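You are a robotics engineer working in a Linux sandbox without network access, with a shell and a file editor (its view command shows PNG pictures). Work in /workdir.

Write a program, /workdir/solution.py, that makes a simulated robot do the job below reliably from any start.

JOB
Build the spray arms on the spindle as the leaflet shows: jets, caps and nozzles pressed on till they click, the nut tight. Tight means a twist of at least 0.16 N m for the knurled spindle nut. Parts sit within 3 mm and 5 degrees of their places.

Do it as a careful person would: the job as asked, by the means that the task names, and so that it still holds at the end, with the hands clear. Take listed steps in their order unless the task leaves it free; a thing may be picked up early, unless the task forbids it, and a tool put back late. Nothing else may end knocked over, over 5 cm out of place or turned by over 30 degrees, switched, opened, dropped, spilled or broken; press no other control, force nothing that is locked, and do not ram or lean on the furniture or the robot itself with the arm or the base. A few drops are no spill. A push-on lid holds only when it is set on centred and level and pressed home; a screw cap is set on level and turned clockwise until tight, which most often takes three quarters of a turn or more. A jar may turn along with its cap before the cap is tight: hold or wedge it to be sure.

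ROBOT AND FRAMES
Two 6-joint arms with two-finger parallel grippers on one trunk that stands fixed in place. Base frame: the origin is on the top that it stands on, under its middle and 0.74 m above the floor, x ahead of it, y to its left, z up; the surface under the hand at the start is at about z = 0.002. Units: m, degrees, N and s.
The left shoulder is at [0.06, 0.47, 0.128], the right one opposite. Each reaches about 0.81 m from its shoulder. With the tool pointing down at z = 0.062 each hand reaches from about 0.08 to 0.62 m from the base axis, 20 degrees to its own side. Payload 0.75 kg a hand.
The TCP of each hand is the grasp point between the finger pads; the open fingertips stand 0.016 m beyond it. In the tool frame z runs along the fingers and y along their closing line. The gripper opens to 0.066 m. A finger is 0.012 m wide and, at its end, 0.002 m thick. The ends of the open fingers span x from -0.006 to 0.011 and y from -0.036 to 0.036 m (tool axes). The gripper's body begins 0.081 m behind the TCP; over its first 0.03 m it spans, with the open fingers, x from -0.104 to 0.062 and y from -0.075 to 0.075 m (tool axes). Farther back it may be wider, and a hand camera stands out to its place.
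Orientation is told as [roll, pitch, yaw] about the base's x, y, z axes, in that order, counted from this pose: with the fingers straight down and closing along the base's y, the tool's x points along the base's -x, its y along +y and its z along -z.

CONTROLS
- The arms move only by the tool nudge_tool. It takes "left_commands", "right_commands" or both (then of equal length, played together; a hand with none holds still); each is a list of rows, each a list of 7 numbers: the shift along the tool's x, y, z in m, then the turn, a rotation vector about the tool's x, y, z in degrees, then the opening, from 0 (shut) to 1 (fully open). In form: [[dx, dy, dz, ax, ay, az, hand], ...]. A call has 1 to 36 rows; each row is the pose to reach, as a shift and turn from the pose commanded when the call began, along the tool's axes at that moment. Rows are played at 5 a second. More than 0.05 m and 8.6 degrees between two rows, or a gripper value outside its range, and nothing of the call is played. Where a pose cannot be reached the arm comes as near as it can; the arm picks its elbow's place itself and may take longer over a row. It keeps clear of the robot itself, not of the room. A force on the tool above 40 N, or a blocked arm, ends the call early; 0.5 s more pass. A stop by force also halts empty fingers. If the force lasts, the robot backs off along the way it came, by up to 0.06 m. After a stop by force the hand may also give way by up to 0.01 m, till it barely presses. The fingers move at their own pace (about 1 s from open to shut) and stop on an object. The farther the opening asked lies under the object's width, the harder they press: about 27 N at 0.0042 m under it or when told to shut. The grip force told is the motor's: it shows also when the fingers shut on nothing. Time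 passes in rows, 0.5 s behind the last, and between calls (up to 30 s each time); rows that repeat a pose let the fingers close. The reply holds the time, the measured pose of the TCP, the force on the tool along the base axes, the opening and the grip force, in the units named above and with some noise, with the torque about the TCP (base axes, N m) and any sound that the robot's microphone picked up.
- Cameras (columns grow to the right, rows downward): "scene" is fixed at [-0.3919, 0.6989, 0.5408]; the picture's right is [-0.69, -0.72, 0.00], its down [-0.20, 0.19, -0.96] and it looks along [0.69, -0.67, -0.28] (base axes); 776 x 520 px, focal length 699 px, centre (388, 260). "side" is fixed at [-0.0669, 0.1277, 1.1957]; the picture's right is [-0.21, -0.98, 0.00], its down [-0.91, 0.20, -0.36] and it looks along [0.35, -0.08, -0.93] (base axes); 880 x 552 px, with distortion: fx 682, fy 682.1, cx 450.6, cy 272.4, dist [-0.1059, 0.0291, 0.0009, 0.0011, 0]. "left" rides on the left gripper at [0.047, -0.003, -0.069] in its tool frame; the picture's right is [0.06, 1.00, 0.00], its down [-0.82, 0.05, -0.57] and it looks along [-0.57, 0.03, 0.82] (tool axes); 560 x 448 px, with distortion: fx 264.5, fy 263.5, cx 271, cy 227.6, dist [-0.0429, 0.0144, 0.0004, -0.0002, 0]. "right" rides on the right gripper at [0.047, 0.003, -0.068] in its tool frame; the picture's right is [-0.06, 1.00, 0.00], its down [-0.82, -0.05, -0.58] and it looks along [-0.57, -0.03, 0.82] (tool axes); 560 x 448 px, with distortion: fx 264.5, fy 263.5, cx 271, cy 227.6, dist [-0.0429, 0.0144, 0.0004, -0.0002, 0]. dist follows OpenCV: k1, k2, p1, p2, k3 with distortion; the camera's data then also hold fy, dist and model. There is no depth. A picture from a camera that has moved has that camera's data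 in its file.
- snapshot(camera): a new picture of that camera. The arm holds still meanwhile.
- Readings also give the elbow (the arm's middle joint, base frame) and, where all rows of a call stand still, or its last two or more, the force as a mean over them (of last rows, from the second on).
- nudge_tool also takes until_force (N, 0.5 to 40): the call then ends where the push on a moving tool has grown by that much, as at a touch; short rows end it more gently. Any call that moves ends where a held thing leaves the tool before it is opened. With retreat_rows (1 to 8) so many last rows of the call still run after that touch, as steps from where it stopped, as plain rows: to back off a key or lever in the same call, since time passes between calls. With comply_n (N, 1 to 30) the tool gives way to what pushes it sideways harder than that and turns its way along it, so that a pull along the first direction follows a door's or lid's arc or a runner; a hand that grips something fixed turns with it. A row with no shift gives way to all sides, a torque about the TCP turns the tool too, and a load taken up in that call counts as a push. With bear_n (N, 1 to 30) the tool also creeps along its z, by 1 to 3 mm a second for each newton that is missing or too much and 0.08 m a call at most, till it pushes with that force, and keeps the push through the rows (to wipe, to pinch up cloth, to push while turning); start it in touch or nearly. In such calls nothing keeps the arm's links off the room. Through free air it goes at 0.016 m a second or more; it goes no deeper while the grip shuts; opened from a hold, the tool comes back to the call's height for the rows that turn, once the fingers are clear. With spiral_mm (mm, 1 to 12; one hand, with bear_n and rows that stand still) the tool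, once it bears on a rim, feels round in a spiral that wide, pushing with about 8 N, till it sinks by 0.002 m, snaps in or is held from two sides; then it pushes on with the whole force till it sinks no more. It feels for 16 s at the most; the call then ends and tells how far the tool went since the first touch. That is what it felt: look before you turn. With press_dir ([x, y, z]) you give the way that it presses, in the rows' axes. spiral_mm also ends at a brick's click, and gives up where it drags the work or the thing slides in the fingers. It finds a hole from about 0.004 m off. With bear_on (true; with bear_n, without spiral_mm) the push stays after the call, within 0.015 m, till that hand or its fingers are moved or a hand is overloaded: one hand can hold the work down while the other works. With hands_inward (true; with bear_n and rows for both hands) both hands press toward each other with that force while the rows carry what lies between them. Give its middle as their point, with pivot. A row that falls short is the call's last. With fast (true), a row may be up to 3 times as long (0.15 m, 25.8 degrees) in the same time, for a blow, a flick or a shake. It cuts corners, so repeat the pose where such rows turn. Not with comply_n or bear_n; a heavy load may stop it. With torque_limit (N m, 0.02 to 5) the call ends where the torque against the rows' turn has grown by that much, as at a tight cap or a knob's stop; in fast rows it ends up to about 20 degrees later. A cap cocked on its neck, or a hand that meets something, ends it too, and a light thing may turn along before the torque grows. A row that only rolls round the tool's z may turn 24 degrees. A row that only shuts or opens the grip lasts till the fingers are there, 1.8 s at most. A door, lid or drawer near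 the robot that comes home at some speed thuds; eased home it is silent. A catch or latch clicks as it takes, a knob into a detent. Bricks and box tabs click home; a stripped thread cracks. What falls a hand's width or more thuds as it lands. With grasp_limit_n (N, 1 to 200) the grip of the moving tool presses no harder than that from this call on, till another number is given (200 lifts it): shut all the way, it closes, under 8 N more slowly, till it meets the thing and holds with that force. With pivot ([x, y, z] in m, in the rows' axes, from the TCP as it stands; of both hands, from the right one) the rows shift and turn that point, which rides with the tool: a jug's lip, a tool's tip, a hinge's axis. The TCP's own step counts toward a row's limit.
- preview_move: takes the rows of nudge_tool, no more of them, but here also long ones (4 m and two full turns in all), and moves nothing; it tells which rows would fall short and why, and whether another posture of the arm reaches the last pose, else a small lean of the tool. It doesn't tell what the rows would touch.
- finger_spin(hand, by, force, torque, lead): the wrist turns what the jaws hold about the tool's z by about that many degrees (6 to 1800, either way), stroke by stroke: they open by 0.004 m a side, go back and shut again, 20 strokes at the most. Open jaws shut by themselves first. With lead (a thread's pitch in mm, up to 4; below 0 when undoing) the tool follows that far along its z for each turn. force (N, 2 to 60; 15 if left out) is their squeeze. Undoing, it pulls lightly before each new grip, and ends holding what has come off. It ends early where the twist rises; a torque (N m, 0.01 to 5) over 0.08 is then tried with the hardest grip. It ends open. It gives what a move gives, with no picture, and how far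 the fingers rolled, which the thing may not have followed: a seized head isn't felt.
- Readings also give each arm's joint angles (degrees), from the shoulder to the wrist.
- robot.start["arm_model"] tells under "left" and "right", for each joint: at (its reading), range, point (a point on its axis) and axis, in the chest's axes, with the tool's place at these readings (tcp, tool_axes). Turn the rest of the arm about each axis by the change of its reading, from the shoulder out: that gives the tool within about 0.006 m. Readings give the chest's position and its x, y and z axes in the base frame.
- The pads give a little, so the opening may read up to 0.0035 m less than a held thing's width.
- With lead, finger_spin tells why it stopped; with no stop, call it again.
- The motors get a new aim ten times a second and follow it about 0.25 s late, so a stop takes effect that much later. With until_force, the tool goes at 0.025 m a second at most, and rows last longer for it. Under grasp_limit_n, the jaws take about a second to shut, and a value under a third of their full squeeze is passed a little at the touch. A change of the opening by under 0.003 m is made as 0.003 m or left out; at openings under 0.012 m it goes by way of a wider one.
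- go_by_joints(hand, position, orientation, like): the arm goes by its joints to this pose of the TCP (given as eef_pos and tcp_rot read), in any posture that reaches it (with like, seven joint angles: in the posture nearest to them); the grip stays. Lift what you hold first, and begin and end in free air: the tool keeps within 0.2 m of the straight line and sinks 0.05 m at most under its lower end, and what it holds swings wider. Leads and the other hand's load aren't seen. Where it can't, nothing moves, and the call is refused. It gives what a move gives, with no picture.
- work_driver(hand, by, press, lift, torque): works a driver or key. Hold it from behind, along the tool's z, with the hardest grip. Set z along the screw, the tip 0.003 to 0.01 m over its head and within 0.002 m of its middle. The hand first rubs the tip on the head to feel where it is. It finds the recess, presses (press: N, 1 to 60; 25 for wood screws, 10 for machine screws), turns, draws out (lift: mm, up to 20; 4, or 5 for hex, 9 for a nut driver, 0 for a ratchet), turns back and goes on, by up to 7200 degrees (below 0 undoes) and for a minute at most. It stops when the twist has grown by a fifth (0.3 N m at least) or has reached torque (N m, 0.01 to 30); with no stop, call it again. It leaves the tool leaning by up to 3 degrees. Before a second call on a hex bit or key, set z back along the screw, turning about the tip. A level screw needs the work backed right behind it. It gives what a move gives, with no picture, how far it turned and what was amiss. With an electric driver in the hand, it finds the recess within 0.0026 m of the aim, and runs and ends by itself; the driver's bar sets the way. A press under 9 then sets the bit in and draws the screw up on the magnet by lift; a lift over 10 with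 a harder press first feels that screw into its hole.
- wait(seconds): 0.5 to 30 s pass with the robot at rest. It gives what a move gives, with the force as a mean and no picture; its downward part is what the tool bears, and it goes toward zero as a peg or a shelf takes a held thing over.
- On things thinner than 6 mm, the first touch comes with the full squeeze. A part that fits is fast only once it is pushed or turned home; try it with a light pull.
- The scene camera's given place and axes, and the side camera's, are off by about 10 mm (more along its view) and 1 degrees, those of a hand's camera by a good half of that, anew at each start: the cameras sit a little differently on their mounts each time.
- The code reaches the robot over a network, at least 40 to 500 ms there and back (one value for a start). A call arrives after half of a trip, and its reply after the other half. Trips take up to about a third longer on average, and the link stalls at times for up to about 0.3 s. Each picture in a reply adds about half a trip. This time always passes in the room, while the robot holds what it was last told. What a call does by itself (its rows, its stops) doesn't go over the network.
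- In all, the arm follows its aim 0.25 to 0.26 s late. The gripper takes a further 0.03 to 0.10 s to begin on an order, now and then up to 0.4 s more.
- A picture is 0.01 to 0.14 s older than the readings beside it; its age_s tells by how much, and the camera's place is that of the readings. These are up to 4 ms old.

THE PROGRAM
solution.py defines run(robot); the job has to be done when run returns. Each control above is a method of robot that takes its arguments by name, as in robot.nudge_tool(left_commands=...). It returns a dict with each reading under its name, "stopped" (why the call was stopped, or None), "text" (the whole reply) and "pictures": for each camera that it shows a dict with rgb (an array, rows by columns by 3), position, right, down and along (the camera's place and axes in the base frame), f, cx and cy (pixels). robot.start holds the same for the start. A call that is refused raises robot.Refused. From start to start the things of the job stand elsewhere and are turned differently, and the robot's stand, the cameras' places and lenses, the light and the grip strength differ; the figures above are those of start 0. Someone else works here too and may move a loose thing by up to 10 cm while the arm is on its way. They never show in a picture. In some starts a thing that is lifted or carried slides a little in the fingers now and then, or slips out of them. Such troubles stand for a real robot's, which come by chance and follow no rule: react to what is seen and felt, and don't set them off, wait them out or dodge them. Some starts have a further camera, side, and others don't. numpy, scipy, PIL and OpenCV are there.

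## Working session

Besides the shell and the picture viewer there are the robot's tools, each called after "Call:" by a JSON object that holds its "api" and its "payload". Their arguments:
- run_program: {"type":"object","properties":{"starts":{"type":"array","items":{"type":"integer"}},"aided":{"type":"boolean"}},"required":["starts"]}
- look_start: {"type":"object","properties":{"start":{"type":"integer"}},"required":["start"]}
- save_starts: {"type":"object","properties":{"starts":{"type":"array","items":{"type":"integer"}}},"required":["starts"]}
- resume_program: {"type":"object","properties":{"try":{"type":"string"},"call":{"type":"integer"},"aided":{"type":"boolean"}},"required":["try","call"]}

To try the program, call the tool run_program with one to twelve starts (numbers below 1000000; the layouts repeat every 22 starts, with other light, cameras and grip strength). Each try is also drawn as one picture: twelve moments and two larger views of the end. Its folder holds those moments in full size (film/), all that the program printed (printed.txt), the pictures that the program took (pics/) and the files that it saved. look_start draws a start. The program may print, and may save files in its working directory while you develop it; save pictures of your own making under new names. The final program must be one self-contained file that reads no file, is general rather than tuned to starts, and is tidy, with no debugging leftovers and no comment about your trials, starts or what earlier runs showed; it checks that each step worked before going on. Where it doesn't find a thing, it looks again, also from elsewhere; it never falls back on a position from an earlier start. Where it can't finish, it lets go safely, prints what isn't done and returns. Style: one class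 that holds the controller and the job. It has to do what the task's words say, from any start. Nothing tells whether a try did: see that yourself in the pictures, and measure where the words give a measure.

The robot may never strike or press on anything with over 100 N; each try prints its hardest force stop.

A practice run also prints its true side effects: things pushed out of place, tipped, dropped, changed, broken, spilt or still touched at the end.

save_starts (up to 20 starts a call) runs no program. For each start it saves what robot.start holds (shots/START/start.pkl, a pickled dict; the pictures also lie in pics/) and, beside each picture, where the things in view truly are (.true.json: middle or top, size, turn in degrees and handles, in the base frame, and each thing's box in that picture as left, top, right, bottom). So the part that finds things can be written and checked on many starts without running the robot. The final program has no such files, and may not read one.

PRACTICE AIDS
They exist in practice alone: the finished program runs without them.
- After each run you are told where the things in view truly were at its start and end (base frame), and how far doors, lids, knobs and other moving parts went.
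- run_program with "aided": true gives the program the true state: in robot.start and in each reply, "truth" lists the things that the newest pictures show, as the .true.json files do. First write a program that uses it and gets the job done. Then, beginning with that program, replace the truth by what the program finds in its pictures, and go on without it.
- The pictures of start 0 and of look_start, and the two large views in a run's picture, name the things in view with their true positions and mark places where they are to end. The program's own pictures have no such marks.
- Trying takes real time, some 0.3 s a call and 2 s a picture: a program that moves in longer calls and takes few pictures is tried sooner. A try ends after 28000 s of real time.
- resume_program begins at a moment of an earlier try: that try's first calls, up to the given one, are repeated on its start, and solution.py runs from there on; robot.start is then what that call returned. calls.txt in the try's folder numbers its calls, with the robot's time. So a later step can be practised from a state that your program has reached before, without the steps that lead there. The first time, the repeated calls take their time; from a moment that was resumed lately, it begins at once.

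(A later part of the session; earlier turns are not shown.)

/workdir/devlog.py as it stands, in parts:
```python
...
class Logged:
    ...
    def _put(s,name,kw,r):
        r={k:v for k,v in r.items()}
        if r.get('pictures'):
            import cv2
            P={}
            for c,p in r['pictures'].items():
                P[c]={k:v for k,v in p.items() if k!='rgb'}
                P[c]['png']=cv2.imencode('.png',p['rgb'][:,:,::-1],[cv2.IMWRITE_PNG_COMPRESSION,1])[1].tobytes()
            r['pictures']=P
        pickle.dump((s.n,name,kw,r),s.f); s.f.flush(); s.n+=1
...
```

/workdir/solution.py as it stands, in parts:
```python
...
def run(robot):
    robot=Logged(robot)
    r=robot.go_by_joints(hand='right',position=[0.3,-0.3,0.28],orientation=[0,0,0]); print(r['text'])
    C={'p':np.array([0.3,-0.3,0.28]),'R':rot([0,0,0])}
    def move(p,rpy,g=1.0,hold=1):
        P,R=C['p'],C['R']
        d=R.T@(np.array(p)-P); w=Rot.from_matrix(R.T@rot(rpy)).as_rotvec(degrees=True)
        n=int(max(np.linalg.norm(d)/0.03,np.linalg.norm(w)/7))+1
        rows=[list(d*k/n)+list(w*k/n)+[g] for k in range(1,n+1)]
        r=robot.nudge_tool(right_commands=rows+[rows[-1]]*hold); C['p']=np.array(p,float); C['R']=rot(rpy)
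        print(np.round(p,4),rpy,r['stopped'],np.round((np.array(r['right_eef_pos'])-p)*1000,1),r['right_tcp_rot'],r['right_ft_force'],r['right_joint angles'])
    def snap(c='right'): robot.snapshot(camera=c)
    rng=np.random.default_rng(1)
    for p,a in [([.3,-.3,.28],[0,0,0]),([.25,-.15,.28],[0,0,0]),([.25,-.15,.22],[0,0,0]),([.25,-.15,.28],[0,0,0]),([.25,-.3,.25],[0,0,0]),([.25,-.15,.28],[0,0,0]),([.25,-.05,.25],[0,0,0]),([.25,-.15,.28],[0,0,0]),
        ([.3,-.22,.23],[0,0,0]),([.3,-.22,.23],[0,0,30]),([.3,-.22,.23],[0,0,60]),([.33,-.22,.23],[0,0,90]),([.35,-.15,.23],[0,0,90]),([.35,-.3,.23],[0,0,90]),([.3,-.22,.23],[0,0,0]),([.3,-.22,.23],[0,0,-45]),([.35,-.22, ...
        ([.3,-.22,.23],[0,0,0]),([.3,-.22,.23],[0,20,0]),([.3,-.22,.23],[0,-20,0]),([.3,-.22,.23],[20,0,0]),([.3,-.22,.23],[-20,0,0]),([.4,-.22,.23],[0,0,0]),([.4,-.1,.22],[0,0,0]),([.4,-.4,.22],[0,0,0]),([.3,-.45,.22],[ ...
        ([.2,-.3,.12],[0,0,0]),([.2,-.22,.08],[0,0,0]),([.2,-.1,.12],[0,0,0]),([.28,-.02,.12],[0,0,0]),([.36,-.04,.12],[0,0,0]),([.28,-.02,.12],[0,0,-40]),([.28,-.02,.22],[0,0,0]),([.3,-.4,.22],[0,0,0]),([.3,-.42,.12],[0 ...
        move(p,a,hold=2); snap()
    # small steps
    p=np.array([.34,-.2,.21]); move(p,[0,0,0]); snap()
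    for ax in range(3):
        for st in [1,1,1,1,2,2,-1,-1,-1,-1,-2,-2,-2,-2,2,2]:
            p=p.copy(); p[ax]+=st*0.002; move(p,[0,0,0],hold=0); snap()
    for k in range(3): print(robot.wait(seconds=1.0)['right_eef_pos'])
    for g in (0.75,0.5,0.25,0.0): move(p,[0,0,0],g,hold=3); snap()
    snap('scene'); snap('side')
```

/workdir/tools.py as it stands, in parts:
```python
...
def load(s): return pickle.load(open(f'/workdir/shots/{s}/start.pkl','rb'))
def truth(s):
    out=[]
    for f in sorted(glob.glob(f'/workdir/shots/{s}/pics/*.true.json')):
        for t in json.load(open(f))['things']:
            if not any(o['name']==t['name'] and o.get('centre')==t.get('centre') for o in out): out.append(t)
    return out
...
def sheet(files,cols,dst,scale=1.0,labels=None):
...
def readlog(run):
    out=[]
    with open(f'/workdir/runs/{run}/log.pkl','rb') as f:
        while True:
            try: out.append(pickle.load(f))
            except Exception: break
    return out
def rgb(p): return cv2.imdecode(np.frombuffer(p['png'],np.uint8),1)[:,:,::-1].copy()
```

```bash
cd /workdir; cat > ba.py <<'E'
from tools import *
from scipy.spatial.transform import Rotation as Rot
import scipy.sparse as sp, scipy.sparse.linalg as spl
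np.set_printoptions(precision=3,suppress=True,linewidth=200)
def Kof(p): return np.array([[p['f'],0,p['cx']],[0,p.get('fy',p['f']),p['cy']],[0,0,1]])
def und(p,uv): return cv2.undistortPoints(np.asarray(uv,np.float64).reshape(-1,1,2),Kof(p),np.array(p.get('dist',[0.]*5),float)).reshape(-1,2)
def camR(p): 
    R=np.array([p['right'],p['down'],p['along']]).T; u,s,v=np.linalg.svd(R); return u@v
def frames(run,cam='right'):
    L=readlog(run); out=[]; last=L[0][3]
    for n,name,kw,r in L:
        if 'clock' in r: last=r
        if r.get('pictures') and cam in r['pictures']:
            p=r['pictures'][cam]; out.append(dict(n=n,p=p,rd=last,img=rgb(p),R=camR(p),t=np.array(p['position'])))
    return L,out
def tri(F,obs):
    A=np.zeros((3,3));b=np.zeros(3)
    for i,x in obs:
        d=F[i]['R']@np.r_[x,1]; d/=np.linalg.norm(d); M=np.eye(3)-np.outer(d,d); A+=M; b+=M@F[i]['t']
    return np.linalg.solve(A+1e-9*np.eye(3),b),np.linalg.eigvalsh(A)[0]
def build(F,cam='right'):
    sift=cv2.SIFT_create(1500,contrastThreshold=0.02)
    for f in F:
        g=cv2.cvtColor(f['img'],cv2.COLOR_RGB2GRAY)
        dark=(cv2.blur(f['img'].max(2),(5,5))<75).astype(np.uint8); dark=cv2.morphologyEx(dark,cv2.MORPH_OPEN,np.ones((11,11)))
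        m=255*(1-cv2.dilate(dark,np.ones((21,21))))
        k,d=sift.detectAndCompute(g,m); f['x']=und(f['p'],[a.pt for a in k]); f['d']=d; f['sz']=np.array([a.size for a in k])
    par={}
    def find(a):
        while par.setdefault(a,a)!=a: par[a]=par[par[a]]; a=par[a]
        return a
    bf=cv2.BFMatcher()
    for i in range(len(F)):
        for j in range(i+1,len(F)):
            if i>42 and j>i+2: continue
            mm=[a for a,b in bf.knnMatch(F[i]['d'],F[j]['d'],k=2) if a.distance<0.7*b.distance and F[i]['sz'][a.queryIdx]<9]
            if len(mm)<12: continue
            a=np.array([m.queryIdx for m in mm]); b=np.array([m.trainIdx for m in mm])
            E,inl=cv2.findEssentialMat(F[i]['x'][a],F[j]['x'][b],np.eye(3),cv2.RANSAC,0.999,0.6/264)
            if inl is None or inl.sum()<12: continue
            for u,v in zip(a[inl[:,0]>0],b[inl[:,0]>0]): par[find((i,u))]=find((j,v))
    T={}
    for a in list(par): T.setdefault(find(a),[]).append(a)
    tr=[]
    for t in T.values():
        ii=[i for i,_ in t]
        if len(set(ii))<len(ii):
            t=[a for a in t if ii.count(a[0])==1]
        if len(t)<3: continue
        obs=[(i,F[i]['x'][u]) for i,u in t]; X,c=tri(F,obs)
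        if c>0.02 and -1<X[2]<0.5: tr.append([X,obs])
    return tr
def solve(F,tr,iters=25,scales=(20,5,2,1,0.5)):
    ci=np.array([i for X,o in tr for i,_ in o]); pi=np.array([k for k,(X,o) in enumerate(tr) for _ in o]); xs=np.array([x for X,o in tr for _,x in o])
    X=np.array([t[0] for t in tr]); R=np.array([f['R'] for f in F]); t=np.array([f['t'] for f in F]); nc=len(F); t0=t.copy()
    for sc in scales:
      for it in range(iters//len(scales)+1):
        Y=np.einsum('nji,nj->ni',R[ci],X[pi]-t[ci]); z=np.maximum(Y[:,2],0.02); r=(Y[:,:2]/z[:,None]-xs)*264
        e=np.linalg.norm(r,axis=1); w=1/np.sqrt(1+(e/sc)**2)
        D=np.zeros((len(z),2,3)); D[:,0,0]=D[:,1,1]=264/z; D[:,:,2]=-264*Y[:,:2]/z[:,None]**2; D*=w[:,None,None]
        JX=np.einsum('nab,ncb->nac',D,R[ci]); S=np.zeros((len(z),3,3)); S[:,0,1]=-Y[:,2];S[:,0,2]=Y[:,1];S[:,1,0]=Y[:,2];S[:,1,2]=-Y[:,0];S[:,2,0]=-Y[:,1];S[:,2,1]=Y[:,0]
        J=np.concatenate([D@S,-JX,JX],2); cols=np.concatenate([ci[:,None]*6+np.arange(6),nc*6+pi[:,None]*3+np.arange(3)],1)
        Jm=sp.csr_matrix((J.ravel(),(np.repeat(np.arange(2*len(z)),9),np.repeat(cols,2,0).ravel())),shape=(2*len(z),nc*6+3*len(X)))
        H=(Jm.T@Jm).tocsc(); g=Jm.T@(r*w[:,None]).ravel()
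        H=H+sp.diags(H.diagonal()*1e-6+1.0)
        d=-spl.spsolve(H,g); dc=d[:nc*6].reshape(-1,6)
        R=R@Rot.from_rotvec(dc[:,:3]).as_matrix(); t=t+dc[:,3:]; X=X+d[nc*6:].reshape(-1,3)
      print(sc,np.median(e),(e<1).mean(),len(e))
    for k,f in enumerate(F): f['R']=R[k]; f['t']=t[k]; f['cnt']=int(((ci==k)&(e<1)).sum())
    return X
def proj(f,X):
    Y=(np.atleast_2d(X)-f['t'])@f['R']; p=f['p']
    return cv2.projectPoints(Y.astype(float),np.zeros(3),np.zeros(3),Kof(p),np.array(p.get('dist',[0.]*5),float))[0].reshape(-1,2),Y[:,2]
def umeyama(A,B):
    a=A-A.mean(0);b=B-B.mean(0);u,s,v=np.linalg.svd(b.T@a);D=np.diag([1,1,np.linalg.det(u@v)]);R=u@D@v;c=(s*np.diag(D)).sum()/(a**2).sum();return c,R,B.mean(0)-c*R@A.mean(0)
HUE={'wash jet':(100,120),'drive jet':(5,17),'flushing cap':(55,72),'rinse nozzle':(18,32),'thrust washer':(-8,4)}
def gauge(F,X,T):
    for rad in (40,12):
        A=[];B=[]
        for t in T:
            if t['name'] not in HUE: continue
            lo,hi=HUE[t['name']]; obs=[]
            for i,f in enumerate(F[:42]):
                uv,z=proj(f,np.array(t['centre']))
                if z[0]<0.05 or not(25<uv[0,0]<535 and 25<uv[0,1]<420): continue
                h=cv2.cvtColor(f['img'],cv2.COLOR_RGB2HSV).astype(int); hh=np.where(h[...,0]>160,h[...,0]-180,h[...,0])
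                m=((hh>=lo)&(hh<=hi)&(h[...,1]>100)&(h[...,2]>40)).astype(np.uint8)
                cs,_=cv2.findContours(m,cv2.RETR_EXTERNAL,cv2.CHAIN_APPROX_NONE); best=None
                for c in cs:
                    c=cv2.convexHull(c); M=cv2.moments(c)
                    ex=(t['size'][0]*264/z[0])**2*0.785
                    if M['m00']<0.6*ex: continue
                    u=np.array([M['m10'],M['m01']])/M['m00']; d=np.linalg.norm(u-uv[0])
                    if d<rad and (best is None or d<best[0]): best=(d,u)
                if best: obs.append((i,und(f['p'],best[1])[0]))
            while len(obs)>=4:
                P,c=tri(F,obs); e=[np.linalg.norm((lambda Y:Y[:2]/Y[2])(F[i]['R'].T@(P-F[i]['t']))-x)*264 for i,x in obs]
                if max(e)<1.2: A.append(P);B.append(t['centre']);break
                obs.pop(int(np.argmax(e)))
        A=np.array(A);B=np.array(B); c,R,tt=umeyama(A,B); print('gauge',c,Rot.from_matrix(R).as_rotvec(degrees=True),tt,len(A)); print(((c*A@R.T+tt-B)*1000).round(1).tolist())
        for f in F: f['R']=R@f['R']; f['t']=c*R@f['t']+tt
        X=c*X@R.T+tt
    return X
if __name__=='__main__':
    import sys
    run=sys.argv[1]; L,F=frames(run); tr=build(F); print(len(tr)); X=solve(F,tr); X=gauge(F,X,truth(int(run.split('start')[1])))
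    for f in F:
        f.pop('d');f.pop('x')
    pickle.dump((F,X),open(f'tmp/ba_{run}.pkl','wb'))
    for f in F[:43]:
        R=camR(f['p']); print(f['n'],f['cnt'],np.array(f['rd']['right_eef_pos']),np.round(f['rd']['right_tcp_rot']),((f['t']-f['p']['position'])*1000).round(1),Rot.from_matrix(f['R']@R.T).as_rotvec(degrees=True).round(2))
E
time python3 ba.py 004_start0
```

```text
1079
20 0.7767056751665325 0.585508976080362 20109
5 0.3091862665975154 0.8015813814709831 20109
2 0.24945228381913834 0.8355960017902432 20109
1 0.23130199157849246 0.8407678154060371 20109
0.5 0.2162212280710228 0.8397732358645382 20109
gauge 0.6896397609202505 [ -0.198 -10.992  -7.773] [ 0.077 -0.013  0.063] 6
[[-9.0, 59.3, -2.9], [78.7, -30.4, 0.9], [-37.3, -8.4, 0.9], [-30.4, -3.5, 0.5], [-46.0, -27.7, 1.0], [44.0, 10.7, -0.4]]
gauge nan [0. 0. 0.] [nan nan nan] 1
[[nan, nan, nan]]
0 126 [ 0.335 -0.382  0.322] [-0.  1.  0.] [nan nan nan] [ -0.22 -12.12  -7.84]
3 236 [ 0.302 -0.299  0.274] [-1.  1.  0.] [nan nan nan] [ -0.12 -12.29  -7.73]
5 198 [ 0.249 -0.151  0.276] [-1.  0.  0.] [nan nan nan] [  0.17 -12.67  -7.73]
7 168 [ 0.25  -0.149  0.212] [-1.  1.  0.] [nan nan nan] [  0.1  -12.54  -7.62]
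9 192 [ 0.249 -0.152  0.273] [-1.  0.  0.] [nan nan nan] [  0.15 -12.61  -7.76]
11 185 [ 0.251 -0.298  0.245] [-1.  1. -0.] [nan nan nan] [ -0.09 -12.41  -7.67]
13 192 [ 0.25  -0.152  0.273] [-1.  0.  0.] [nan nan nan] [  0.1  -12.58  -7.77]
15 121 [ 0.249 -0.052  0.243] [-1.  0.  0.] [nan nan nan] [  0.27 -12.65  -7.77]
17 179 [ 0.25  -0.147  0.27 ] [-1.  1. -0.] [nan nan nan] [  0.12 -12.57  -7.79]
19 225 [ 0.3   -0.218  0.221] [-1.  1. -0.] [nan nan nan] [ -0.05 -12.43  -7.62]
21 149 [ 0.3   -0.218  0.221] [-0.  2. 30.] [nan nan nan] [ -0.11 -12.42  -7.61]
23 81 [ 0.3   -0.218  0.221] [ 0.  2. 60.] [nan nan nan] [ -0.18 -12.36  -7.6 ]
25 72 [ 0.328 -0.221  0.224] [ 1.  1. 90.] [nan nan nan] [ -0.36 -12.09  -7.56]
27 23 [ 0.349 -0.152  0.222] [ 1.  1. 90.] [nan nan nan] [  1.22 -18.07  -7.52]
29 26 [ 0.351 -0.3    0.223] [ 1.  1. 90.] [nan nan nan] [ -0.74 -21.3   -9.12]
31 223 [ 0.299 -0.223  0.225] [-1.  1.  0.] [nan nan nan] [ -0.06 -12.46  -7.64]
33 110 [ 0.299 -0.222  0.225] [ -1.   0. -45.] [nan nan nan] [  0.09 -12.72  -7.56]
35 63 [ 0.347 -0.221  0.224] [ -1.  -1. -90.] [nan nan nan] [ -0.62 -12.87  -7.77]
37 61 [ 0.348 -0.102  0.224] [ -1.  -1. -90.] [nan nan nan] [  0.07 -12.82  -7.75]
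39 54 [ 0.351 -0.33   0.224] [ -1.  -1. -90.] [nan nan nan] [ -0.12 -13.55  -7.48]
41 227 [ 0.299 -0.222  0.225] [-1.  1. -0.] [nan nan nan] [ -0.08 -12.46  -7.64]
43 132 [ 0.298 -0.22   0.225] [-1. 20. -0.] [nan nan nan] [  0.2  -12.37  -7.94]
45 181 [ 0.301 -0.219  0.222] [ -1. -19.   0.] [nan nan nan] [ -0.38 -12.38  -7.4 ]
47 205 [ 0.302 -0.219  0.227] [19.  0. -0.] [nan nan nan] [ -0.16 -12.7   -7.83]
49 227 [ 0.3   -0.221  0.225] [-20.   1.   0.] [nan nan nan] [ -0.01 -12.17  -7.55]
51 220 [ 0.399 -0.22   0.224] [-1.  1. -0.] [nan nan nan] [ -0.17 -12.3   -7.71]
53 131 [ 0.4   -0.1    0.214] [-1.  1.  0.] [nan nan nan] [ -0.01 -12.47  -7.93]
55 98 [ 0.4   -0.399  0.212] [-0.  2. -0.] [nan nan nan] [ -0.32 -11.92  -7.64]
57 90 [ 0.3   -0.45   0.216] [ 0.  1. -0.] [nan nan nan] [ -0.3  -12.01  -7.58]
59 103 [ 0.201 -0.348  0.218] [-0.  0. -0.] [nan nan nan] [ -0.09 -12.25  -7.62]
61 56 [ 0.199 -0.301  0.12 ] [ 0.  0. -0.] [nan nan nan] [  0.   -12.55  -7.21]
63 34 [ 0.197 -0.225  0.076] [-1.  1. -0.] [nan nan nan] [  0.22 -12.32  -7.23]
65 46 [ 0.199 -0.104  0.114] [-1.  0. -0.] [nan nan nan] [  0.36 -14.29  -6.6 ]
67 31 [ 0.276 -0.023  0.112] [-1.  0. -0.] [nan nan nan] [  0.21 -12.83  -7.3 ]
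69 48 [ 0.359 -0.043  0.111] [-1.  1. -0.] [nan nan nan] [  0.07 -12.85  -7.56]
71 58 [ 0.28  -0.022  0.103] [ -2.  -0. -40.] [nan nan nan] [  0.16 -13.69  -7.35]
73 98 [ 0.281 -0.021  0.212] [-1.  0. -0.] [nan nan nan] [  0.18 -12.63  -7.86]
75 106 [ 0.301 -0.4    0.216] [-0.  1.  0.] [nan nan nan] [ -0.35 -12.14  -7.59]
77 50 [ 0.3   -0.42   0.119] [-0.  0.  0.] [nan nan nan] [ -0.18 -12.4   -7.26]
79 55 [ 0.353 -0.421  0.095] [-0.  1.  0.] [nan nan nan] [ -0.34 -12.54  -7.31]
81 47 [ 0.356 -0.421  0.095] [ 1.  1. 45.] [nan nan nan] [ -0.46 -12.49  -7.27]
83 236 [ 0.299 -0.302  0.244] [-0.  1.  0.] [nan nan nan] [ -0.18 -12.35  -7.64]
85 242 [ 0.339 -0.203  0.204] [-1.  1.  0.] [nan nan nan] [ -0.07 -12.41  -7.61]/workdir/ba.py:75: RuntimeWarning: invalid value encountered in scalar divide
  a=A-A.mean(0);b=B-B.mean(0);u,s,v=np.linalg.svd(b.T@a);D=np.diag([1,1,np.linalg.det(u@v)]);R=u@D@v;c=(s*np.diag(D)).sum()/(a**2).sum();return c,R,B.mean(0)-c*R@A.mean(0)

real	1m54.116s
user	1m59.167s
sys	0m2.494s
```

```bash
cd /workdir; python3 - <<'E'
import re
s=open('ba.py').read()
a=s.index('def gauge'); b=s.index("if __name__")
s=s[:a]+'''def gauge(F,X,T):
    c,R,tt=umeyama(np.array([f['t'] for f in F if f['cnt']>80]),np.array([f['p']['position'] for f in F if f['cnt']>80]))
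    def app(X,c,R,tt):
        for f in F: f['R']=R@f['R']; f['t']=c*R@f['t']+tt
        return c*X@R.T+tt
    X=app(X,c,R,tt); A=[];B=[]; rng=np.random.default_rng(0)
    for name,(lo,hi) in HUE.items():
        obs=[]
        for i,f in enumerate(F[:42]):
            if f['cnt']<60: continue
            h=cv2.cvtColor(f['img'],cv2.COLOR_RGB2HSV).astype(int); hh=np.where(h[...,0]>160,h[...,0]-180,h[...,0])
            m=((hh>=lo)&(hh<=hi)&(h[...,1]>100)&(h[...,2]>40)).astype(np.uint8)
            for c in cv2.findContours(m,cv2.RETR_EXTERNAL,cv2.CHAIN_APPROX_NONE)[0]:
                c=cv2.convexHull(c); M=cv2.moments(c); x,y,w,hh_=cv2.boundingRect(c)
                if M['m00']>70 and x>1 and y>1 and x+w<558: obs.append((i,und(f['p'],np.array([M['m10'],M['m01']])/M['m00'])[0]))
        Rs=np.array([F[i]['R'] for i,_ in obs]); ts=np.array([F[i]['t'] for i,_ in obs]); xs=np.array([x for _,x in obs])
        for t in T:
            if t['name']!=name: continue
            best=[]
            for k in range(1500):
                a,b=rng.choice(len(obs),2); P,c=tri(F,[obs[a],obs[b]])
                if c<0.02 or np.linalg.norm(P-t['centre'])>0.035: continue
                Y=np.einsum('nji,nj->ni',Rs,P-ts); inl=np.where(np.linalg.norm(Y[:,:2]/Y[:,2:]-xs,axis=1)*264<1.5)[0]
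                if len(inl)>len(best): best=inl
            if len(best)>=5: A.append(tri(F,[obs[k] for k in best])[0]); B.append(t['centre'])
    A=np.array(A);B=np.array(B); c,R,tt=umeyama(A,B); print('gauge',c,Rot.from_matrix(R).as_rotvec(degrees=True),tt,len(A)); print(((c*A@R.T+tt-B)*1000).round(1).tolist())
    return app(X,c,R,tt)
'''+s[b:]
s=s.replace("tr=build(F); print(len(tr)); X=solve(F,tr);","""import os
    if not os.path.exists(f'tmp/raw_{run}.pkl'):
        tr=build(F); print(len(tr)); X=solve(F,tr); pickle.dump((F,X,tr),open(f'tmp/raw_{run}.pkl','wb'))
    F,X,tr=pickle.load(open(f'tmp/raw_{run}.pkl','rb'));""").replace("L,F=frames(run); import os","L,F=frames(run); import os")
open('ba.py','w').write(s)
E
time python3 ba.py 004_start0
```

```text
1079
20 0.7767056751665325 0.585508976080362 20109
5 0.3091862665975154 0.8015813814709831 20109
2 0.24945228381913834 0.8355960017902432 20109
1 0.23130199157849246 0.8407678154060371 20109
0.5 0.2162212280710228 0.8397732358645382 20109
gauge 1.0063531683588498 [-0.222 -0.035  0.244] [-0.008 -0.003  0.001] 11
[[-0.2, 0.5, -0.7], [0.3, 0.3, 0.0], [-0.3, -0.4, -0.0], [0.7, 0.1, -1.1], [0.3, -0.0, -0.4], [-0.4, -0.5, 0.2], [0.1, -0.3, 0.1], [0.2, 0.1, 2.6], [-0.2, 0.6, 0.5], [-0.9, 0.2, -1.8], [0.3, -0.5, 0.5]]
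0 126 [ 0.335 -0.382  0.322] [-0.  1.  0.] [-4.6 -2.5  4. ] [-0.43 -0.48  1.29]
3 236 [ 0.302 -0.299  0.274] [-1.  1.  0.] [-5.2 -1.8  4.4] [-0.31 -0.64  1.39]
5 198 [ 0.249 -0.151  0.276] [-1.  0.  0.] [-6.7 -1.   2.8] [ 0.01 -0.99  1.36]
7 168 [ 0.25  -0.149  0.212] [-1.  1.  0.] [-6.3 -1.2  3.5] [-0.05 -0.87  1.48]
9 192 [ 0.249 -0.152  0.273] [-1.  0.  0.] [-6.  -0.5  3.4] [-0.01 -0.93  1.33]
11 185 [ 0.251 -0.298  0.245] [-1.  1. -0.] [-5.5 -1.8  4.2] [-0.26 -0.76  1.45]
13 192 [ 0.25  -0.152  0.273] [-1.  0.  0.] [-6.  -0.4  3.1] [-0.07 -0.91  1.33]
15 121 [ 0.249 -0.052  0.243] [-1.  0.  0.] [-6.9 -0.7  2.7] [ 0.11 -0.96  1.31]
17 179 [ 0.25  -0.147  0.27 ] [-1.  1. -0.] [-6.6 -0.3  3.3] [-0.05 -0.9   1.31]
19 225 [ 0.3   -0.218  0.221] [-1.  1. -0.] [-6.  -1.5  3.8] [-0.21 -0.76  1.49]
21 149 [ 0.3   -0.218  0.221] [-0.  2. 30.] [-3.4 -5.   3.9] [-0.27 -0.77  1.51]
23 81 [ 0.3   -0.218  0.221] [ 0.  2. 60.] [ 0.9 -7.1  4.7] [-0.35 -0.71  1.52]
25 72 [ 0.328 -0.221  0.224] [ 1.  1. 90.] [ 7.1 -6.   6.2] [-0.54 -0.45  1.59]
27 23 [ 0.349 -0.152  0.222] [ 1.  1. 90.] [-23.1 -16.2 -13.1] [ 1.5  -6.28  1.44]
29 26 [ 0.351 -0.3    0.223] [ 1.  1. 90.] [-37.2  -4.5 -26.2] [-0.34 -9.67  0.04]
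31 223 [ 0.299 -0.223  0.225] [-1.  1.  0.] [-6.1 -1.7  3.6] [-0.23 -0.8   1.47]
33 110 [ 0.299 -0.222  0.225] [ -1.   0. -45.] [-6.6  4.1  3.2] [-0.05 -1.05  1.54]
35 63 [ 0.347 -0.221  0.224] [ -1.  -1. -90.] [-2.7 11.8  2.2] [-0.76 -1.25  1.4 ]
37 61 [ 0.348 -0.102  0.224] [ -1.  -1. -90.] [-2.3  9.6  3.2] [-0.08 -1.15  1.35]
39 54 [ 0.351 -0.33   0.224] [ -1.  -1. -90.] [-6.6  7.5  1.3] [-0.18 -1.89  1.64]
41 227 [ 0.299 -0.222  0.225] [-1.  1. -0.] [-6.  -1.5  3.9] [-0.24 -0.8   1.48]
43 132 [ 0.298 -0.22   0.225] [-1. 20. -0.] [-4.8 -0.9  5.6] [-0.   -0.69  1.15]
45 181 [ 0.301 -0.219  0.222] [ -1. -19.   0.] [-6.7 -1.4  2.3] [-0.52 -0.74  1.75]
47 205 [ 0.302 -0.219  0.227] [19.  0. -0.] [-6.  -2.9  2.3] [-0.32 -1.05  1.29]
49 227 [ 0.3   -0.221  0.225] [-20.   1.   0.] [-6.3 -0.2  4.5] [-0.19 -0.51  1.56]
51 220 [ 0.399 -0.22   0.224] [-1.  1. -0.] [-6.  -1.4  4. ] [-0.35 -0.65  1.42]
53 131 [ 0.4   -0.1    0.214] [-1.  1.  0.] [-6.5 -0.2  3.3] [-0.2  -0.81  1.18]
55 98 [ 0.4   -0.399  0.212] [-0.  2. -0.] [-5.4 -2.3  4.6] [-0.53 -0.28  1.5 ]
57 90 [ 0.3   -0.45   0.216] [ 0.  1. -0.] [-5.9 -3.9  3.6] [-0.49 -0.37  1.56]
59 103 [ 0.201 -0.348  0.218] [-0.  0. -0.] [-4.6 -2.6  5.3] [-0.27 -0.59  1.5 ]
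61 56 [ 0.199 -0.301  0.12 ] [ 0.  0. -0.] [-5.7 -3.6  3.4] [-0.11 -0.88  1.9 ]
63 34 [ 0.197 -0.225  0.076] [-1.  1. -0.] [-6.3 -2.5  5.1] [ 0.09 -0.64  1.86]
65 46 [ 0.199 -0.104  0.114] [-1.  0. -0.] [-12.4  -8.3  -8.2] [ 0.44 -2.59  2.46]
67 31 [ 0.276 -0.023  0.112] [-1.  0. -0.] [-8.7 -2.8  2. ] [ 0.11 -1.15  1.79]
69 48 [ 0.359 -0.043  0.111] [-1.  1. -0.] [-8.2 -1.5  1.7] [-0.06 -1.18  1.55]
71 58 [ 0.28  -0.022  0.103] [ -2.  -0. -40.] [-10.6   3.4  -2.4] [ 0.13 -2.    1.74]
73 98 [ 0.281 -0.021  0.212] [-1.  0. -0.] [-6.9 -0.   2.5] [ 0.   -0.95  1.23]
75 106 [ 0.301 -0.4    0.216] [-0.  1.  0.] [-5.7 -3.2  4. ] [-0.53 -0.5   1.56]
77 50 [ 0.3   -0.42   0.119] [-0.  0.  0.] [-7.5 -4.2  2. ] [-0.3  -0.74  1.87]
79 55 [ 0.353 -0.421  0.095] [-0.  1.  0.] [-8.6 -3.2  2.3] [-0.46 -0.9   1.83]
81 47 [ 0.356 -0.421  0.095] [ 1.  1. 45.] [-3.5 -8.   3. ] [-0.58 -0.86  1.88]
83 236 [ 0.299 -0.302  0.244] [-0.  1.  0.] [-5.5 -2.2  3.9] [-0.35 -0.7   1.48]
85 242 [ 0.339 -0.203  0.204] [-1.  1.  0.] [-6.3 -1.6  3.8] [-0.24 -0.75  1.51]
real	1m43.610s
user	1m50.040s
sys	0m1.932s
```

```bash
cd /workdir; cat > kin.py <<'E'
import numpy as np
from scipy.spatial.transform import Rotation as Rot
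R0=np.diag([-1.,1,-1])
def rot(rpy): return Rot.from_euler('xyz',rpy,degrees=True).as_matrix()@R0
def rv(v): return Rot.from_rotvec(v).as_matrix()
AX=np.array([[0,0,1],[0,1,0],[0,1,0],[0,0,1],[0,1,0],[0,0,1.]])
def fk(q,side=-1,geo=(0.05955,0.3,0.3,0.2,0.128)):
    a,b,c,d,h=geo
    off=np.array([[0.06,0.47*side,h],[0,0,0],[a,0,b],[0,0,0],[0,0,c],[0,0,0]])
    R=np.eye(3);p=np.zeros(3);P=[];A=[]
    for i in range(6):
        p=p+R@off[i]; P.append(p); A.append(R@AX[i]); R=R@rv(AX[i]*q[i])
    return p+R[:,2]*d,R,np.array(P),np.array(A)
def jac(q,side=-1):
    p,R,P,A=fk(q,side); return np.vstack([np.cross(A,p-P).T,A.T])
def ik(p,R,q,side=-1):
    q=np.array(q,float)
    for _ in range(8):
        pp,RR,_,_=fk(q,side); q+=np.linalg.solve(jac(q,side),np.r_[p-pp,Rot.from_matrix(R@RR.T).as_rotvec()])
    return q
def qread(r,h='right'):
    q=np.radians(np.delete(r[h+'_joint angles'],2))
    return q*([-1,1,1,-1,1,-1] if h=='left' else 1)
E
python3 - <<'E'
from ba import *
from kin import *
from scipy.optimize import least_squares
L=readlog('004_start0'); rd=[r for n,_,_,r in L if 'clock' in r]
def res(g): 
    return np.concatenate([ (fk(qread(r),-1,g)[0]-r['right_eef_pos'])*1000 for r in rd])
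g=least_squares(res,[0.05955,0.3,0.3,0.2,0.128],x_scale=1e-3); print(g.x*1000,g.fun.reshape(-1,3).std(0),g.fun.reshape(-1,3).mean(0))
print(np.array([Rot.from_matrix(fk(qread(r))[1]@rot(r['right_tcp_rot']).T).as_rotvec(degrees=True) for r in rd]).std(0))
print(fk(qread(rd[0],'left'),1)[:2])
F,X=pickle.load(open('tmp/ba_004_start0.pkl','rb'))
M=np.array([np.r_[rot(f['rd']['right_tcp_rot']).T@(f['p']['position']-np.array(f['rd']['right_eef_pos']))*1000,Rot.from_matrix(rot(f['rd']['right_tcp_rot']).T@camR(f['p'])).as_rotvec(degrees=True)] for f in F]); print(M.mean(0),M.std(0))
Rm=Rot.from_rotvec(M.mean(0)[3:],degrees=True).as_matrix(); tm=M.mean(0)[:3]/1000; print(Rm)
G=[f for f in F if f['cnt']>=50]
for f in G:
    R=camR(f['p'])@Rm.T; p=f['p']['position']-R@tm; f['q']=ik(p,R,qread(f['rd']))
def grav(q):
    p,R,P,A=fk(q); tau=np.zeros(6)
    for j,c,m in ((1,(P[1]+P[2])/2,0.8),(2,(P[2]+P[4])/2,0.75),(5,P[4]+R[:,2]*0.08,0.7)):
        for i in range(j+1): tau[i]+=A[i]@np.cross(c-P[i],[0,0,-9.8*m])
    return tau
for f in G: f['g']=grav(f['q'])
def res(x):
    out=[]
    for f in G:
        q=f['q']+np.radians(x[:6]); q[[1,2,4]]+=np.radians(x[12:15])*f['g'][[1,2,4]]
        p,R,_,_=fk(q); Rc=R@rv(np.radians(x[9:12]))@Rm; t=p+R@(tm+x[6:9]/1000)+x[15:18]/1000
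        # error at a point 0.25 ahead and angle
        out.append(np.r_[((t+Rc[:,2]*0.3)-(f['t']+f['R'][:,2]*0.3))*1000,Rot.from_matrix(Rc@f['R'].T).as_rotvec(degrees=True)*3])
    return np.r_[np.ravel(out),x*0.05]
s=least_squares(res,np.zeros(18),loss='soft_l1',f_scale=0.5); print(s.x); e=s.fun[:-18].reshape(-1,6)/[1,1,1,3,3,3]
for f,r in zip(G,e): print(f['n'],f['cnt'],r.round(2),f['rd']['right_ft_force']) if f['n']<140 else 0
print(e.std(0))
E
```

```text
[ 59.635 300.106 299.954 200.16  128.357] [0.234 0.188 0.258] [-0.023  0.004  0.   ]
[0.052 0.059 0.05 ]
(array([0.301, 0.47 , 0.325]), array([[-1.   ,  0.002, -0.012],
       [ 0.002,  1.   , -0.   ],
       [ 0.012, -0.   , -1.   ]]))
[ 47.646   2.767 -67.492 -26.752 -28.661  90.225] [0.228 0.278 0.196 0.063 0.055 0.036]
[[-0.061 -0.817 -0.574]
 [ 0.998 -0.048 -0.037]
 [ 0.003 -0.575  0.818]]
[ 0.349 -0.149  0.416 -0.948 -0.81  -1.48   7.646 -1.82  -3.281 -0.197  0.136  0.367  0.025  0.025 -0.001  1.287  1.422  3.549]
0 126 [-0.43 -0.05  0.34 -0.11 -0.03 -0.1 ] [0.7, 0.1, -0.1]
3 236 [-0.05 -0.23 -0.17 -0.03 -0.06 -0.05] [7.1, 5.1, 5.4]
5 198 [ 0.05 -0.18  0.38  0.01  0.16 -0.05] [-5.3, -9.2, -7.7]
7 168 [-0.06 -0.08  0.06  0.07  0.04  0.02] [6.2, 9.5, 3.0]
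9 192 [-0.37 -0.47 -0.01  0.04  0.1  -0.02] [-4.5, -7.0, -7.3]
11 185 [ 0.03 -0.23 -0.26  0.03 -0.02 -0.03] [5.8, 6.8, 5.7]
13 192 [-0.28 -0.32  0.29  0.09  0.08 -0.01] [-4.7, -9.6, -7.4]
15 121 [-0.14  0.05  0.35 -0.01  0.14 -0.03] [-6.3, -15.1, -8.4]
17 179 [ 0.26 -0.3   0.19  0.08  0.07  0.01] [7.2, 11.0, 4.7]
19 225 [ 0.08 -0.17  0.05  0.03 -0.01  0.  ] [8.4, 9.0, 4.4]
21 149 [-0.05 -0.15  0.03 -0.    0.07 -0.02] [4.9, 6.9, 1.6]
23 81 [ 0.01  0.29 -0.28 -0.05  0.03 -0.03] [6.1, 6.9, 0.8]
25 72 [-0.45  0.13 -1.28 -0.03 -0.24 -0.11] [-7.7, -6.3, -5.4]
31 223 [ 0.1  -0.    0.11  0.03  0.01  0.01] [-5.3, -6.4, -5.1]
33 110 [-0.14  0.02  0.5  -0.1   0.08 -0.05] [-1.3, -2.7, -0.3]
35 63 [ 0.13 -0.38  0.41  0.42  0.2   0.07] [-4.8, -3.2, -2.6]
37 61 [-0.    0.32  0.99 -0.11  0.04 -0.01] [-10.0, -12.8, -5.9]
39 54 [ 0.39  0.11  3.79 -0.36  0.96 -0.14] [9.3, 4.4, 3.6]
41 227 [ 0.03 -0.05 -0.13  0.05  0.01  0.01] [-6.2, -5.5, -4.2]
43 132 [-0.08 -0.12 -0.04  0.05 -0.01  0.02] [-8.1, -7.1, -4.6]
45 181 [ 0.38 -0.12 -0.19  0.09 -0.06  0.02] [5.9, 9.4, 3.9]
47 205 [-0.01 -0.21 -0.04 -0.04 -0.05 -0.  ] [3.2, 3.0, 2.6]
49 227 [-0.03  0.11 -0.09  0.08  0.08 -0.02] [-7.5, -8.2, -3.9]
51 220 [ 0.19  0.11 -0.21 -0.01 -0.03  0.  ] [-6.3, -4.3, -2.2]
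53 131 [ 0.04  0.12 -0.18 -0.01  0.08  0.08] [-12.2, -15.1, -7.4]
55 98 [ 0.05 -0.12  0.04 -0.1  -0.12  0.02] [12.3, 2.9, 3.6]
57 90 [-0.11 -0.01  0.63 -0.21  0.02 -0.05] [7.9, 0.1, 2.4]
59 103 [ 0.13  0.04 -0.82  0.04 -0.21 -0.05] [5.5, 3.3, 2.3]
61 56 [-0.6   0.47  0.38  0.07  0.07 -0.09] [0.9, -0.1, 4.6]
71 58 [-1.65  0.47  3.33 -0.04  1.06 -0.12] [7.3, 15.0, 0.4]
73 98 [-0.35  0.08  0.31  0.05  0.14  0.05] [-7.5, -16.7, -8.6]
75 106 [-0.08  0.11  0.17 -0.06 -0.   -0.04] [8.7, 3.3, 2.0]
77 50 [-0.39 -0.11  1.45 -0.28  0.3  -0.04] [-0.1, 0.3, 4.8]
79 55 [-0.37  0.2   0.75 -0.1   0.53  0.07] [-8.6, -1.2, -0.9]
83 236 [-0.09 -0.03  0.06 -0.   -0.01 -0.05] [-4.0, -2.8, -5.8]
85 242 [ 0.14 -0.04 -0.02 -0.    0.    0.01] [-6.9, -7.6, -3.1]
87 221 [-0.04 -0.16 -0.05  0.02 -0.02  0.  ] [-8.0, -6.5, -4.2]
89 221 [-0.03  0.13 -0.09  0.   -0.    0.01] [-8.1, -7.4, -4.6]
91 227 [ 0.02  0.06  0.11  0.02 -0.    0.01] [-8.4, -7.6, -5.7]
93 243 [-0.1   0.06 -0.09  0.03 -0.02  0.01] [-8.1, -7.0, -5.4]
95 219 [-0.07  0.02 -0.13  0.03 -0.03  0.02] [-8.8, -6.9, -4.0]
97 213 [ 0.14  0.27 -0.23  0.02 -0.01  0.04] [-7.9, -7.9, -5.5]
99 224 [-0.02  0.06 -0.38 -0.02 -0.04 -0.  ] [-2.8, -1.7, -1.8]
101 212 [-0.01  0.03 -0.24 -0.01 -0.03  0.01] [5.4, 3.9, 2.3]
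103 230 [-0.08 -0.04 -0.2   0.01 -0.04  0.  ] [7.5, 5.9, 2.4]
105 239 [ 0.1   0.19 -0.13  0.01  0.01  0.02] [8.4, 7.5, 3.6]
107 235 [ 0.18 -0.17 -0.01  0.    0.01 -0.01] [10.8, 9.0, 4.4]
109 226 [ 0.17 -0.02 -0.15  0.02 -0.02 -0.  ] [10.3, 9.0, 2.9]
111 206 [ 0.2   0.08 -0.18  0.06 -0.04  0.02] [9.5, 9.1, 3.3]
113 236 [ 0.12 -0.2  -0.2   0.02 -0.    0.01] [9.4, 9.5, 3.1]
115 219 [-0.21  0.07  0.12  0.01  0.01  0.01] [-1.3, -1.1, -4.6]
117 223 [0.09 0.12 0.06 0.01 0.   0.01] [-6.3, -5.9, -5.1]
119 217 [-0.04  0.22  0.08  0.01 -0.05 -0.01] [-7.2, -7.1, -5.4]
121 232 [-0.11 -0.22  0.24 -0.   -0.02  0.  ] [-7.5, -7.9, -5.1]
123 233 [ 0.12  0.33 -0.12  0.03 -0.05  0.02] [-7.4, -8.1, -4.6]
125 237 [ 0.03  0.05 -0.21  0.02 -0.03  0.  ] [-8.2, -8.0, -6.0]
127 225 [0.18 0.11 0.01 0.04 0.03 0.04] [-7.4, -7.3, -4.1]
129 241 [ 0.28  0.01 -0.03  0.03 -0.02  0.  ] [-7.0, -7.5, -4.5]
131 224 [ 0.17 -0.15 -0.1   0.02 -0.01  0.02] [-2.5, -2.2, -1.6]
133 220 [ 0.38  0.13  0.04  0.01 -0.02  0.02] [1.6, 2.0, 0.5]
135 224 [-0.06 -0.02 -0.28  0.01  0.    0.01] [5.4, 5.6, 2.0]
137 235 [ 0.16  0.03 -0.2   0.02 -0.03  0.07] [6.9, 8.0, 2.6]
139 205 [-0.15  0.06  0.03  0.02  0.03  0.02] [9.2, 10.4, 3.7]
[0.252 0.165 0.621 0.081 0.173 0.037]
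```

```bash
cd /workdir
cat > cal0.py <<'E'
from ba import *
from kin import *
x=np.array([0.349,-0.149,0.416,-0.948,-0.81,-1.48,7.646,-1.82,-3.281,-0.197,0.136,0.367,0.025,0.025,-0.001,1.287,1.422,3.549])
Rm=Rot.from_rotvec([-26.752,-28.661,90.225],degrees=True).as_matrix(); tm=np.array([47.646,2.767,-67.492])/1000
def grav(q):
    p,R,P,A=fk(q); tau=np.zeros(6)
    for j,c,m in ((1,(P[1]+P[2])/2,0.8),(2,(P[2]+P[4])/2,0.75),(5,P[4]+R[:,2]*0.08,0.7)):
        for i in range(j+1): tau[i]+=A[i]@np.cross(c-P[i],[0,0,-9.8*m])
    return tau
def calframes(run):
    L,F=frames(run)
    for f in F:
        R=camR(f['p'])@Rm.T; p=f['p']['position']-R@tm; q=ik(p,R,qread(f['rd'])); g=grav(q); f['q']=q.copy()
        q=q+np.radians(x[:6]); q[[1,2,4]]+=np.radians(x[12:15])*g[[1,2,4]]
        p,R,_,_=fk(q); f['R']=R@rv(np.radians(x[9:12]))@Rm; f['t']=p+R@(tm+x[6:9]/1000)+x[15:18]/1000; f['tp']=p+x[15:18]/1000; f['tR']=R
    return F
def zoom(f,box,s):
    x0,y0,x1,y1=box; im=cv2.resize(f['img'][y0:y1,x0:x1,::-1],None,fx=s,fy=s,interpolation=cv2.INTER_CUBIC).copy()
    for u in range((x0//20+1)*20,x1,20): cv2.putText(im,str(u),(int((u-x0+.5)*s)-10,12),0,0.4,(0,255,255)); cv2.line(im,(int((u-x0+.5)*s),14),(int((u-x0+.5)*s),22),(0,255,255))
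    for u in range((y0//20+1)*20,y1,20): cv2.putText(im,str(u),(0,int((u-y0+.5)*s)+4),0,0.4,(0,255,255)); cv2.line(im,(26,int((u-y0+.5)*s)),(34,int((u-y0+.5)*s)),(0,255,255))
    return im
E
python3 - <<'E'
from cal0 import *
F=calframes('003_start0')+calframes('004_start0')
pickle.dump(F,open('tmp/F0.pkl','wb'))
G=F[9:52]
sheet([f['img'][:,:,::-1] for f in G[9:41]],8,'tmp/a.png',0.44,[k+18 for k in range(32)])
E
```

```text
Traceback (most recent call last):
  File "<stdin>", line 2, in <module>
  File "/workdir/cal0.py", line 11, in calframes
    L,F=frames(run)
        ~~~~~~^^^^^
  File "/workdir/ba.py", line 11, in frames
    for n,name,kw,r in L:
        ^^^^^^^^^^^
ValueError: too many values to unpack (expected 4)
```

View /workdir/tmp/a.png

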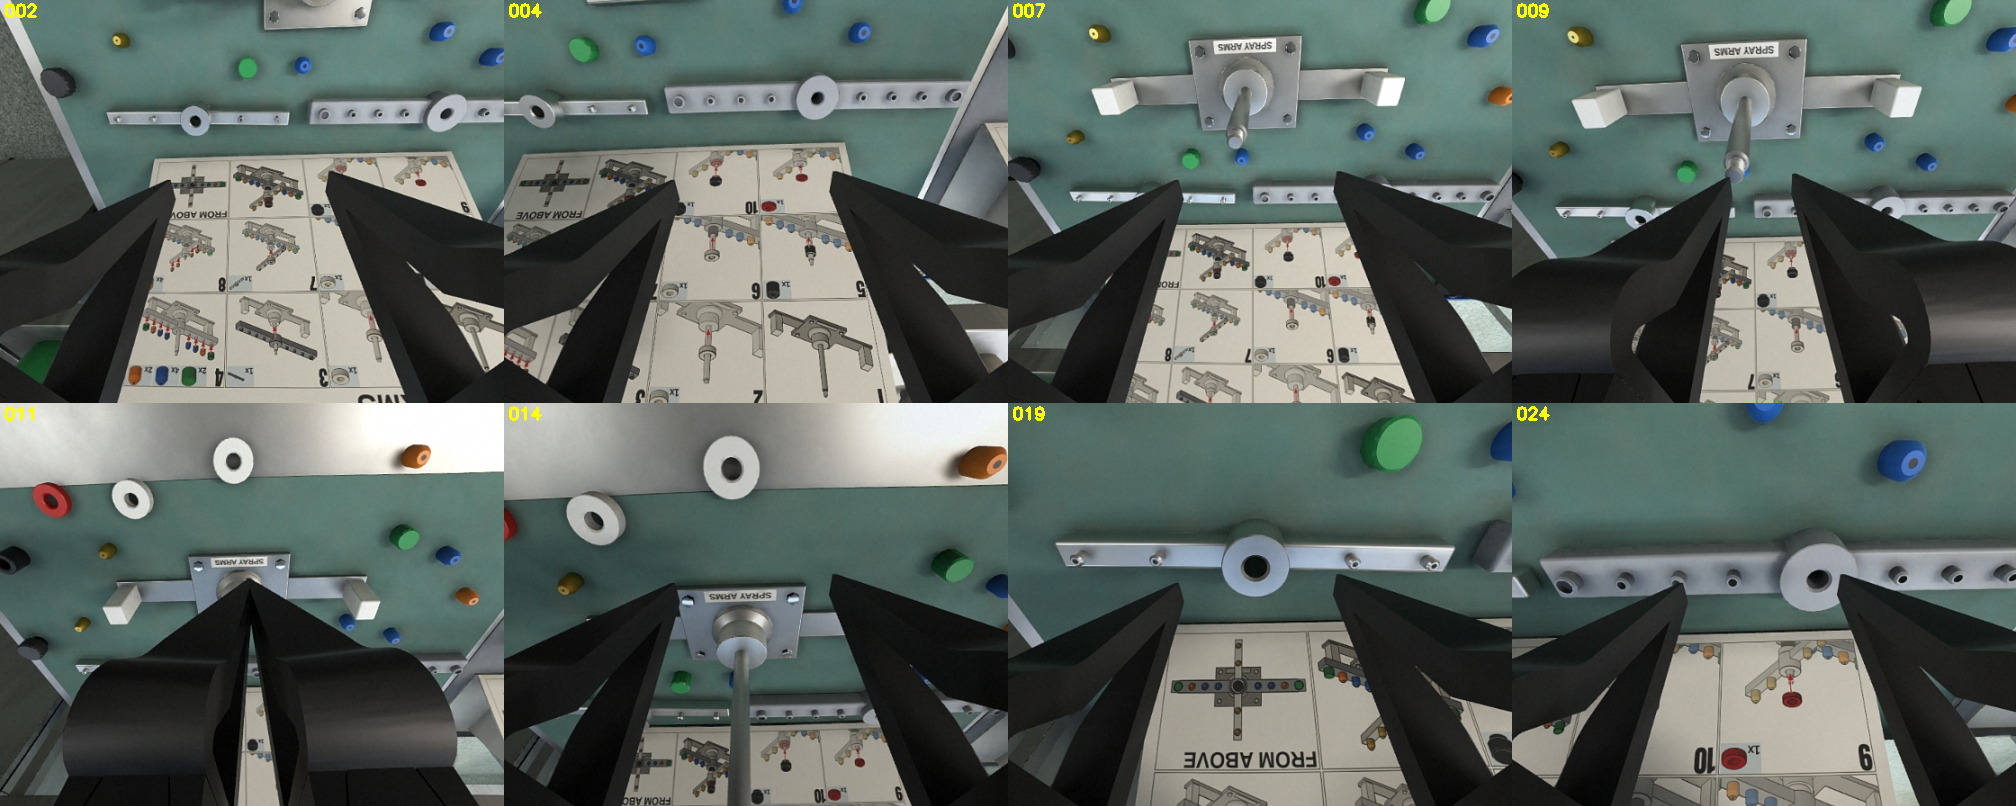

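```bash
cd /workdir; cat >> cal0.py <<'E'
def ortho(f,o,u,v,w,h,res):
    a,b=np.meshgrid(np.arange(-w,w,res),np.arange(-h,h,res)); P=np.array(o)+a[...,None]*np.array(u)+b[...,None]*np.array(v)
    uv,z=proj(f,P.reshape(-1,3)); uv=uv.reshape(*a.shape,2).astype(np.float32)
    return cv2.remap(f['img'][:,:,::-1].copy(),uv[...,0],uv[...,1],cv2.INTER_CUBIC)
def grid(im,w,h,res,step=0.01,o=(0,0)):
    im=im.copy()
    for k in range(-int(w/step),int(w/step)+1):
        x=int(round((k*step+w)/res)); cv2.line(im,(x,0),(x,8),(0,255,255)); cv2.putText(im,'%d'%round(k*step*1000+o[0]),(x-10,20),0,0.35,(0,255,255))
    for k in range(-int(h/step),int(h/step)+1):
        y=int(round((k*step+h)/res)); cv2.line(im,(0,y),(8,y),(0,255,255)); cv2.putText(im,'%d'%round(k*step*1000+o[1]),(10,y+4),0,0.35,(0,255,255))
    return im
E
python3 - <<'E'
from cal0 import *
F=calframes('004_start0'); D={f['n']:f for f in F}
ims=[grid(ortho(D[n],[.345,-.215,z],[0,1,0],[1,0,0],.14,.06,.0003),.14,.06,.0003,o=(-215,345)) for n,z in((19,.008),(47,.008),(19,.05),(47,.05))]
sheet(ims,2,'tmp/a.png')
E
```

```text
(no output)
```

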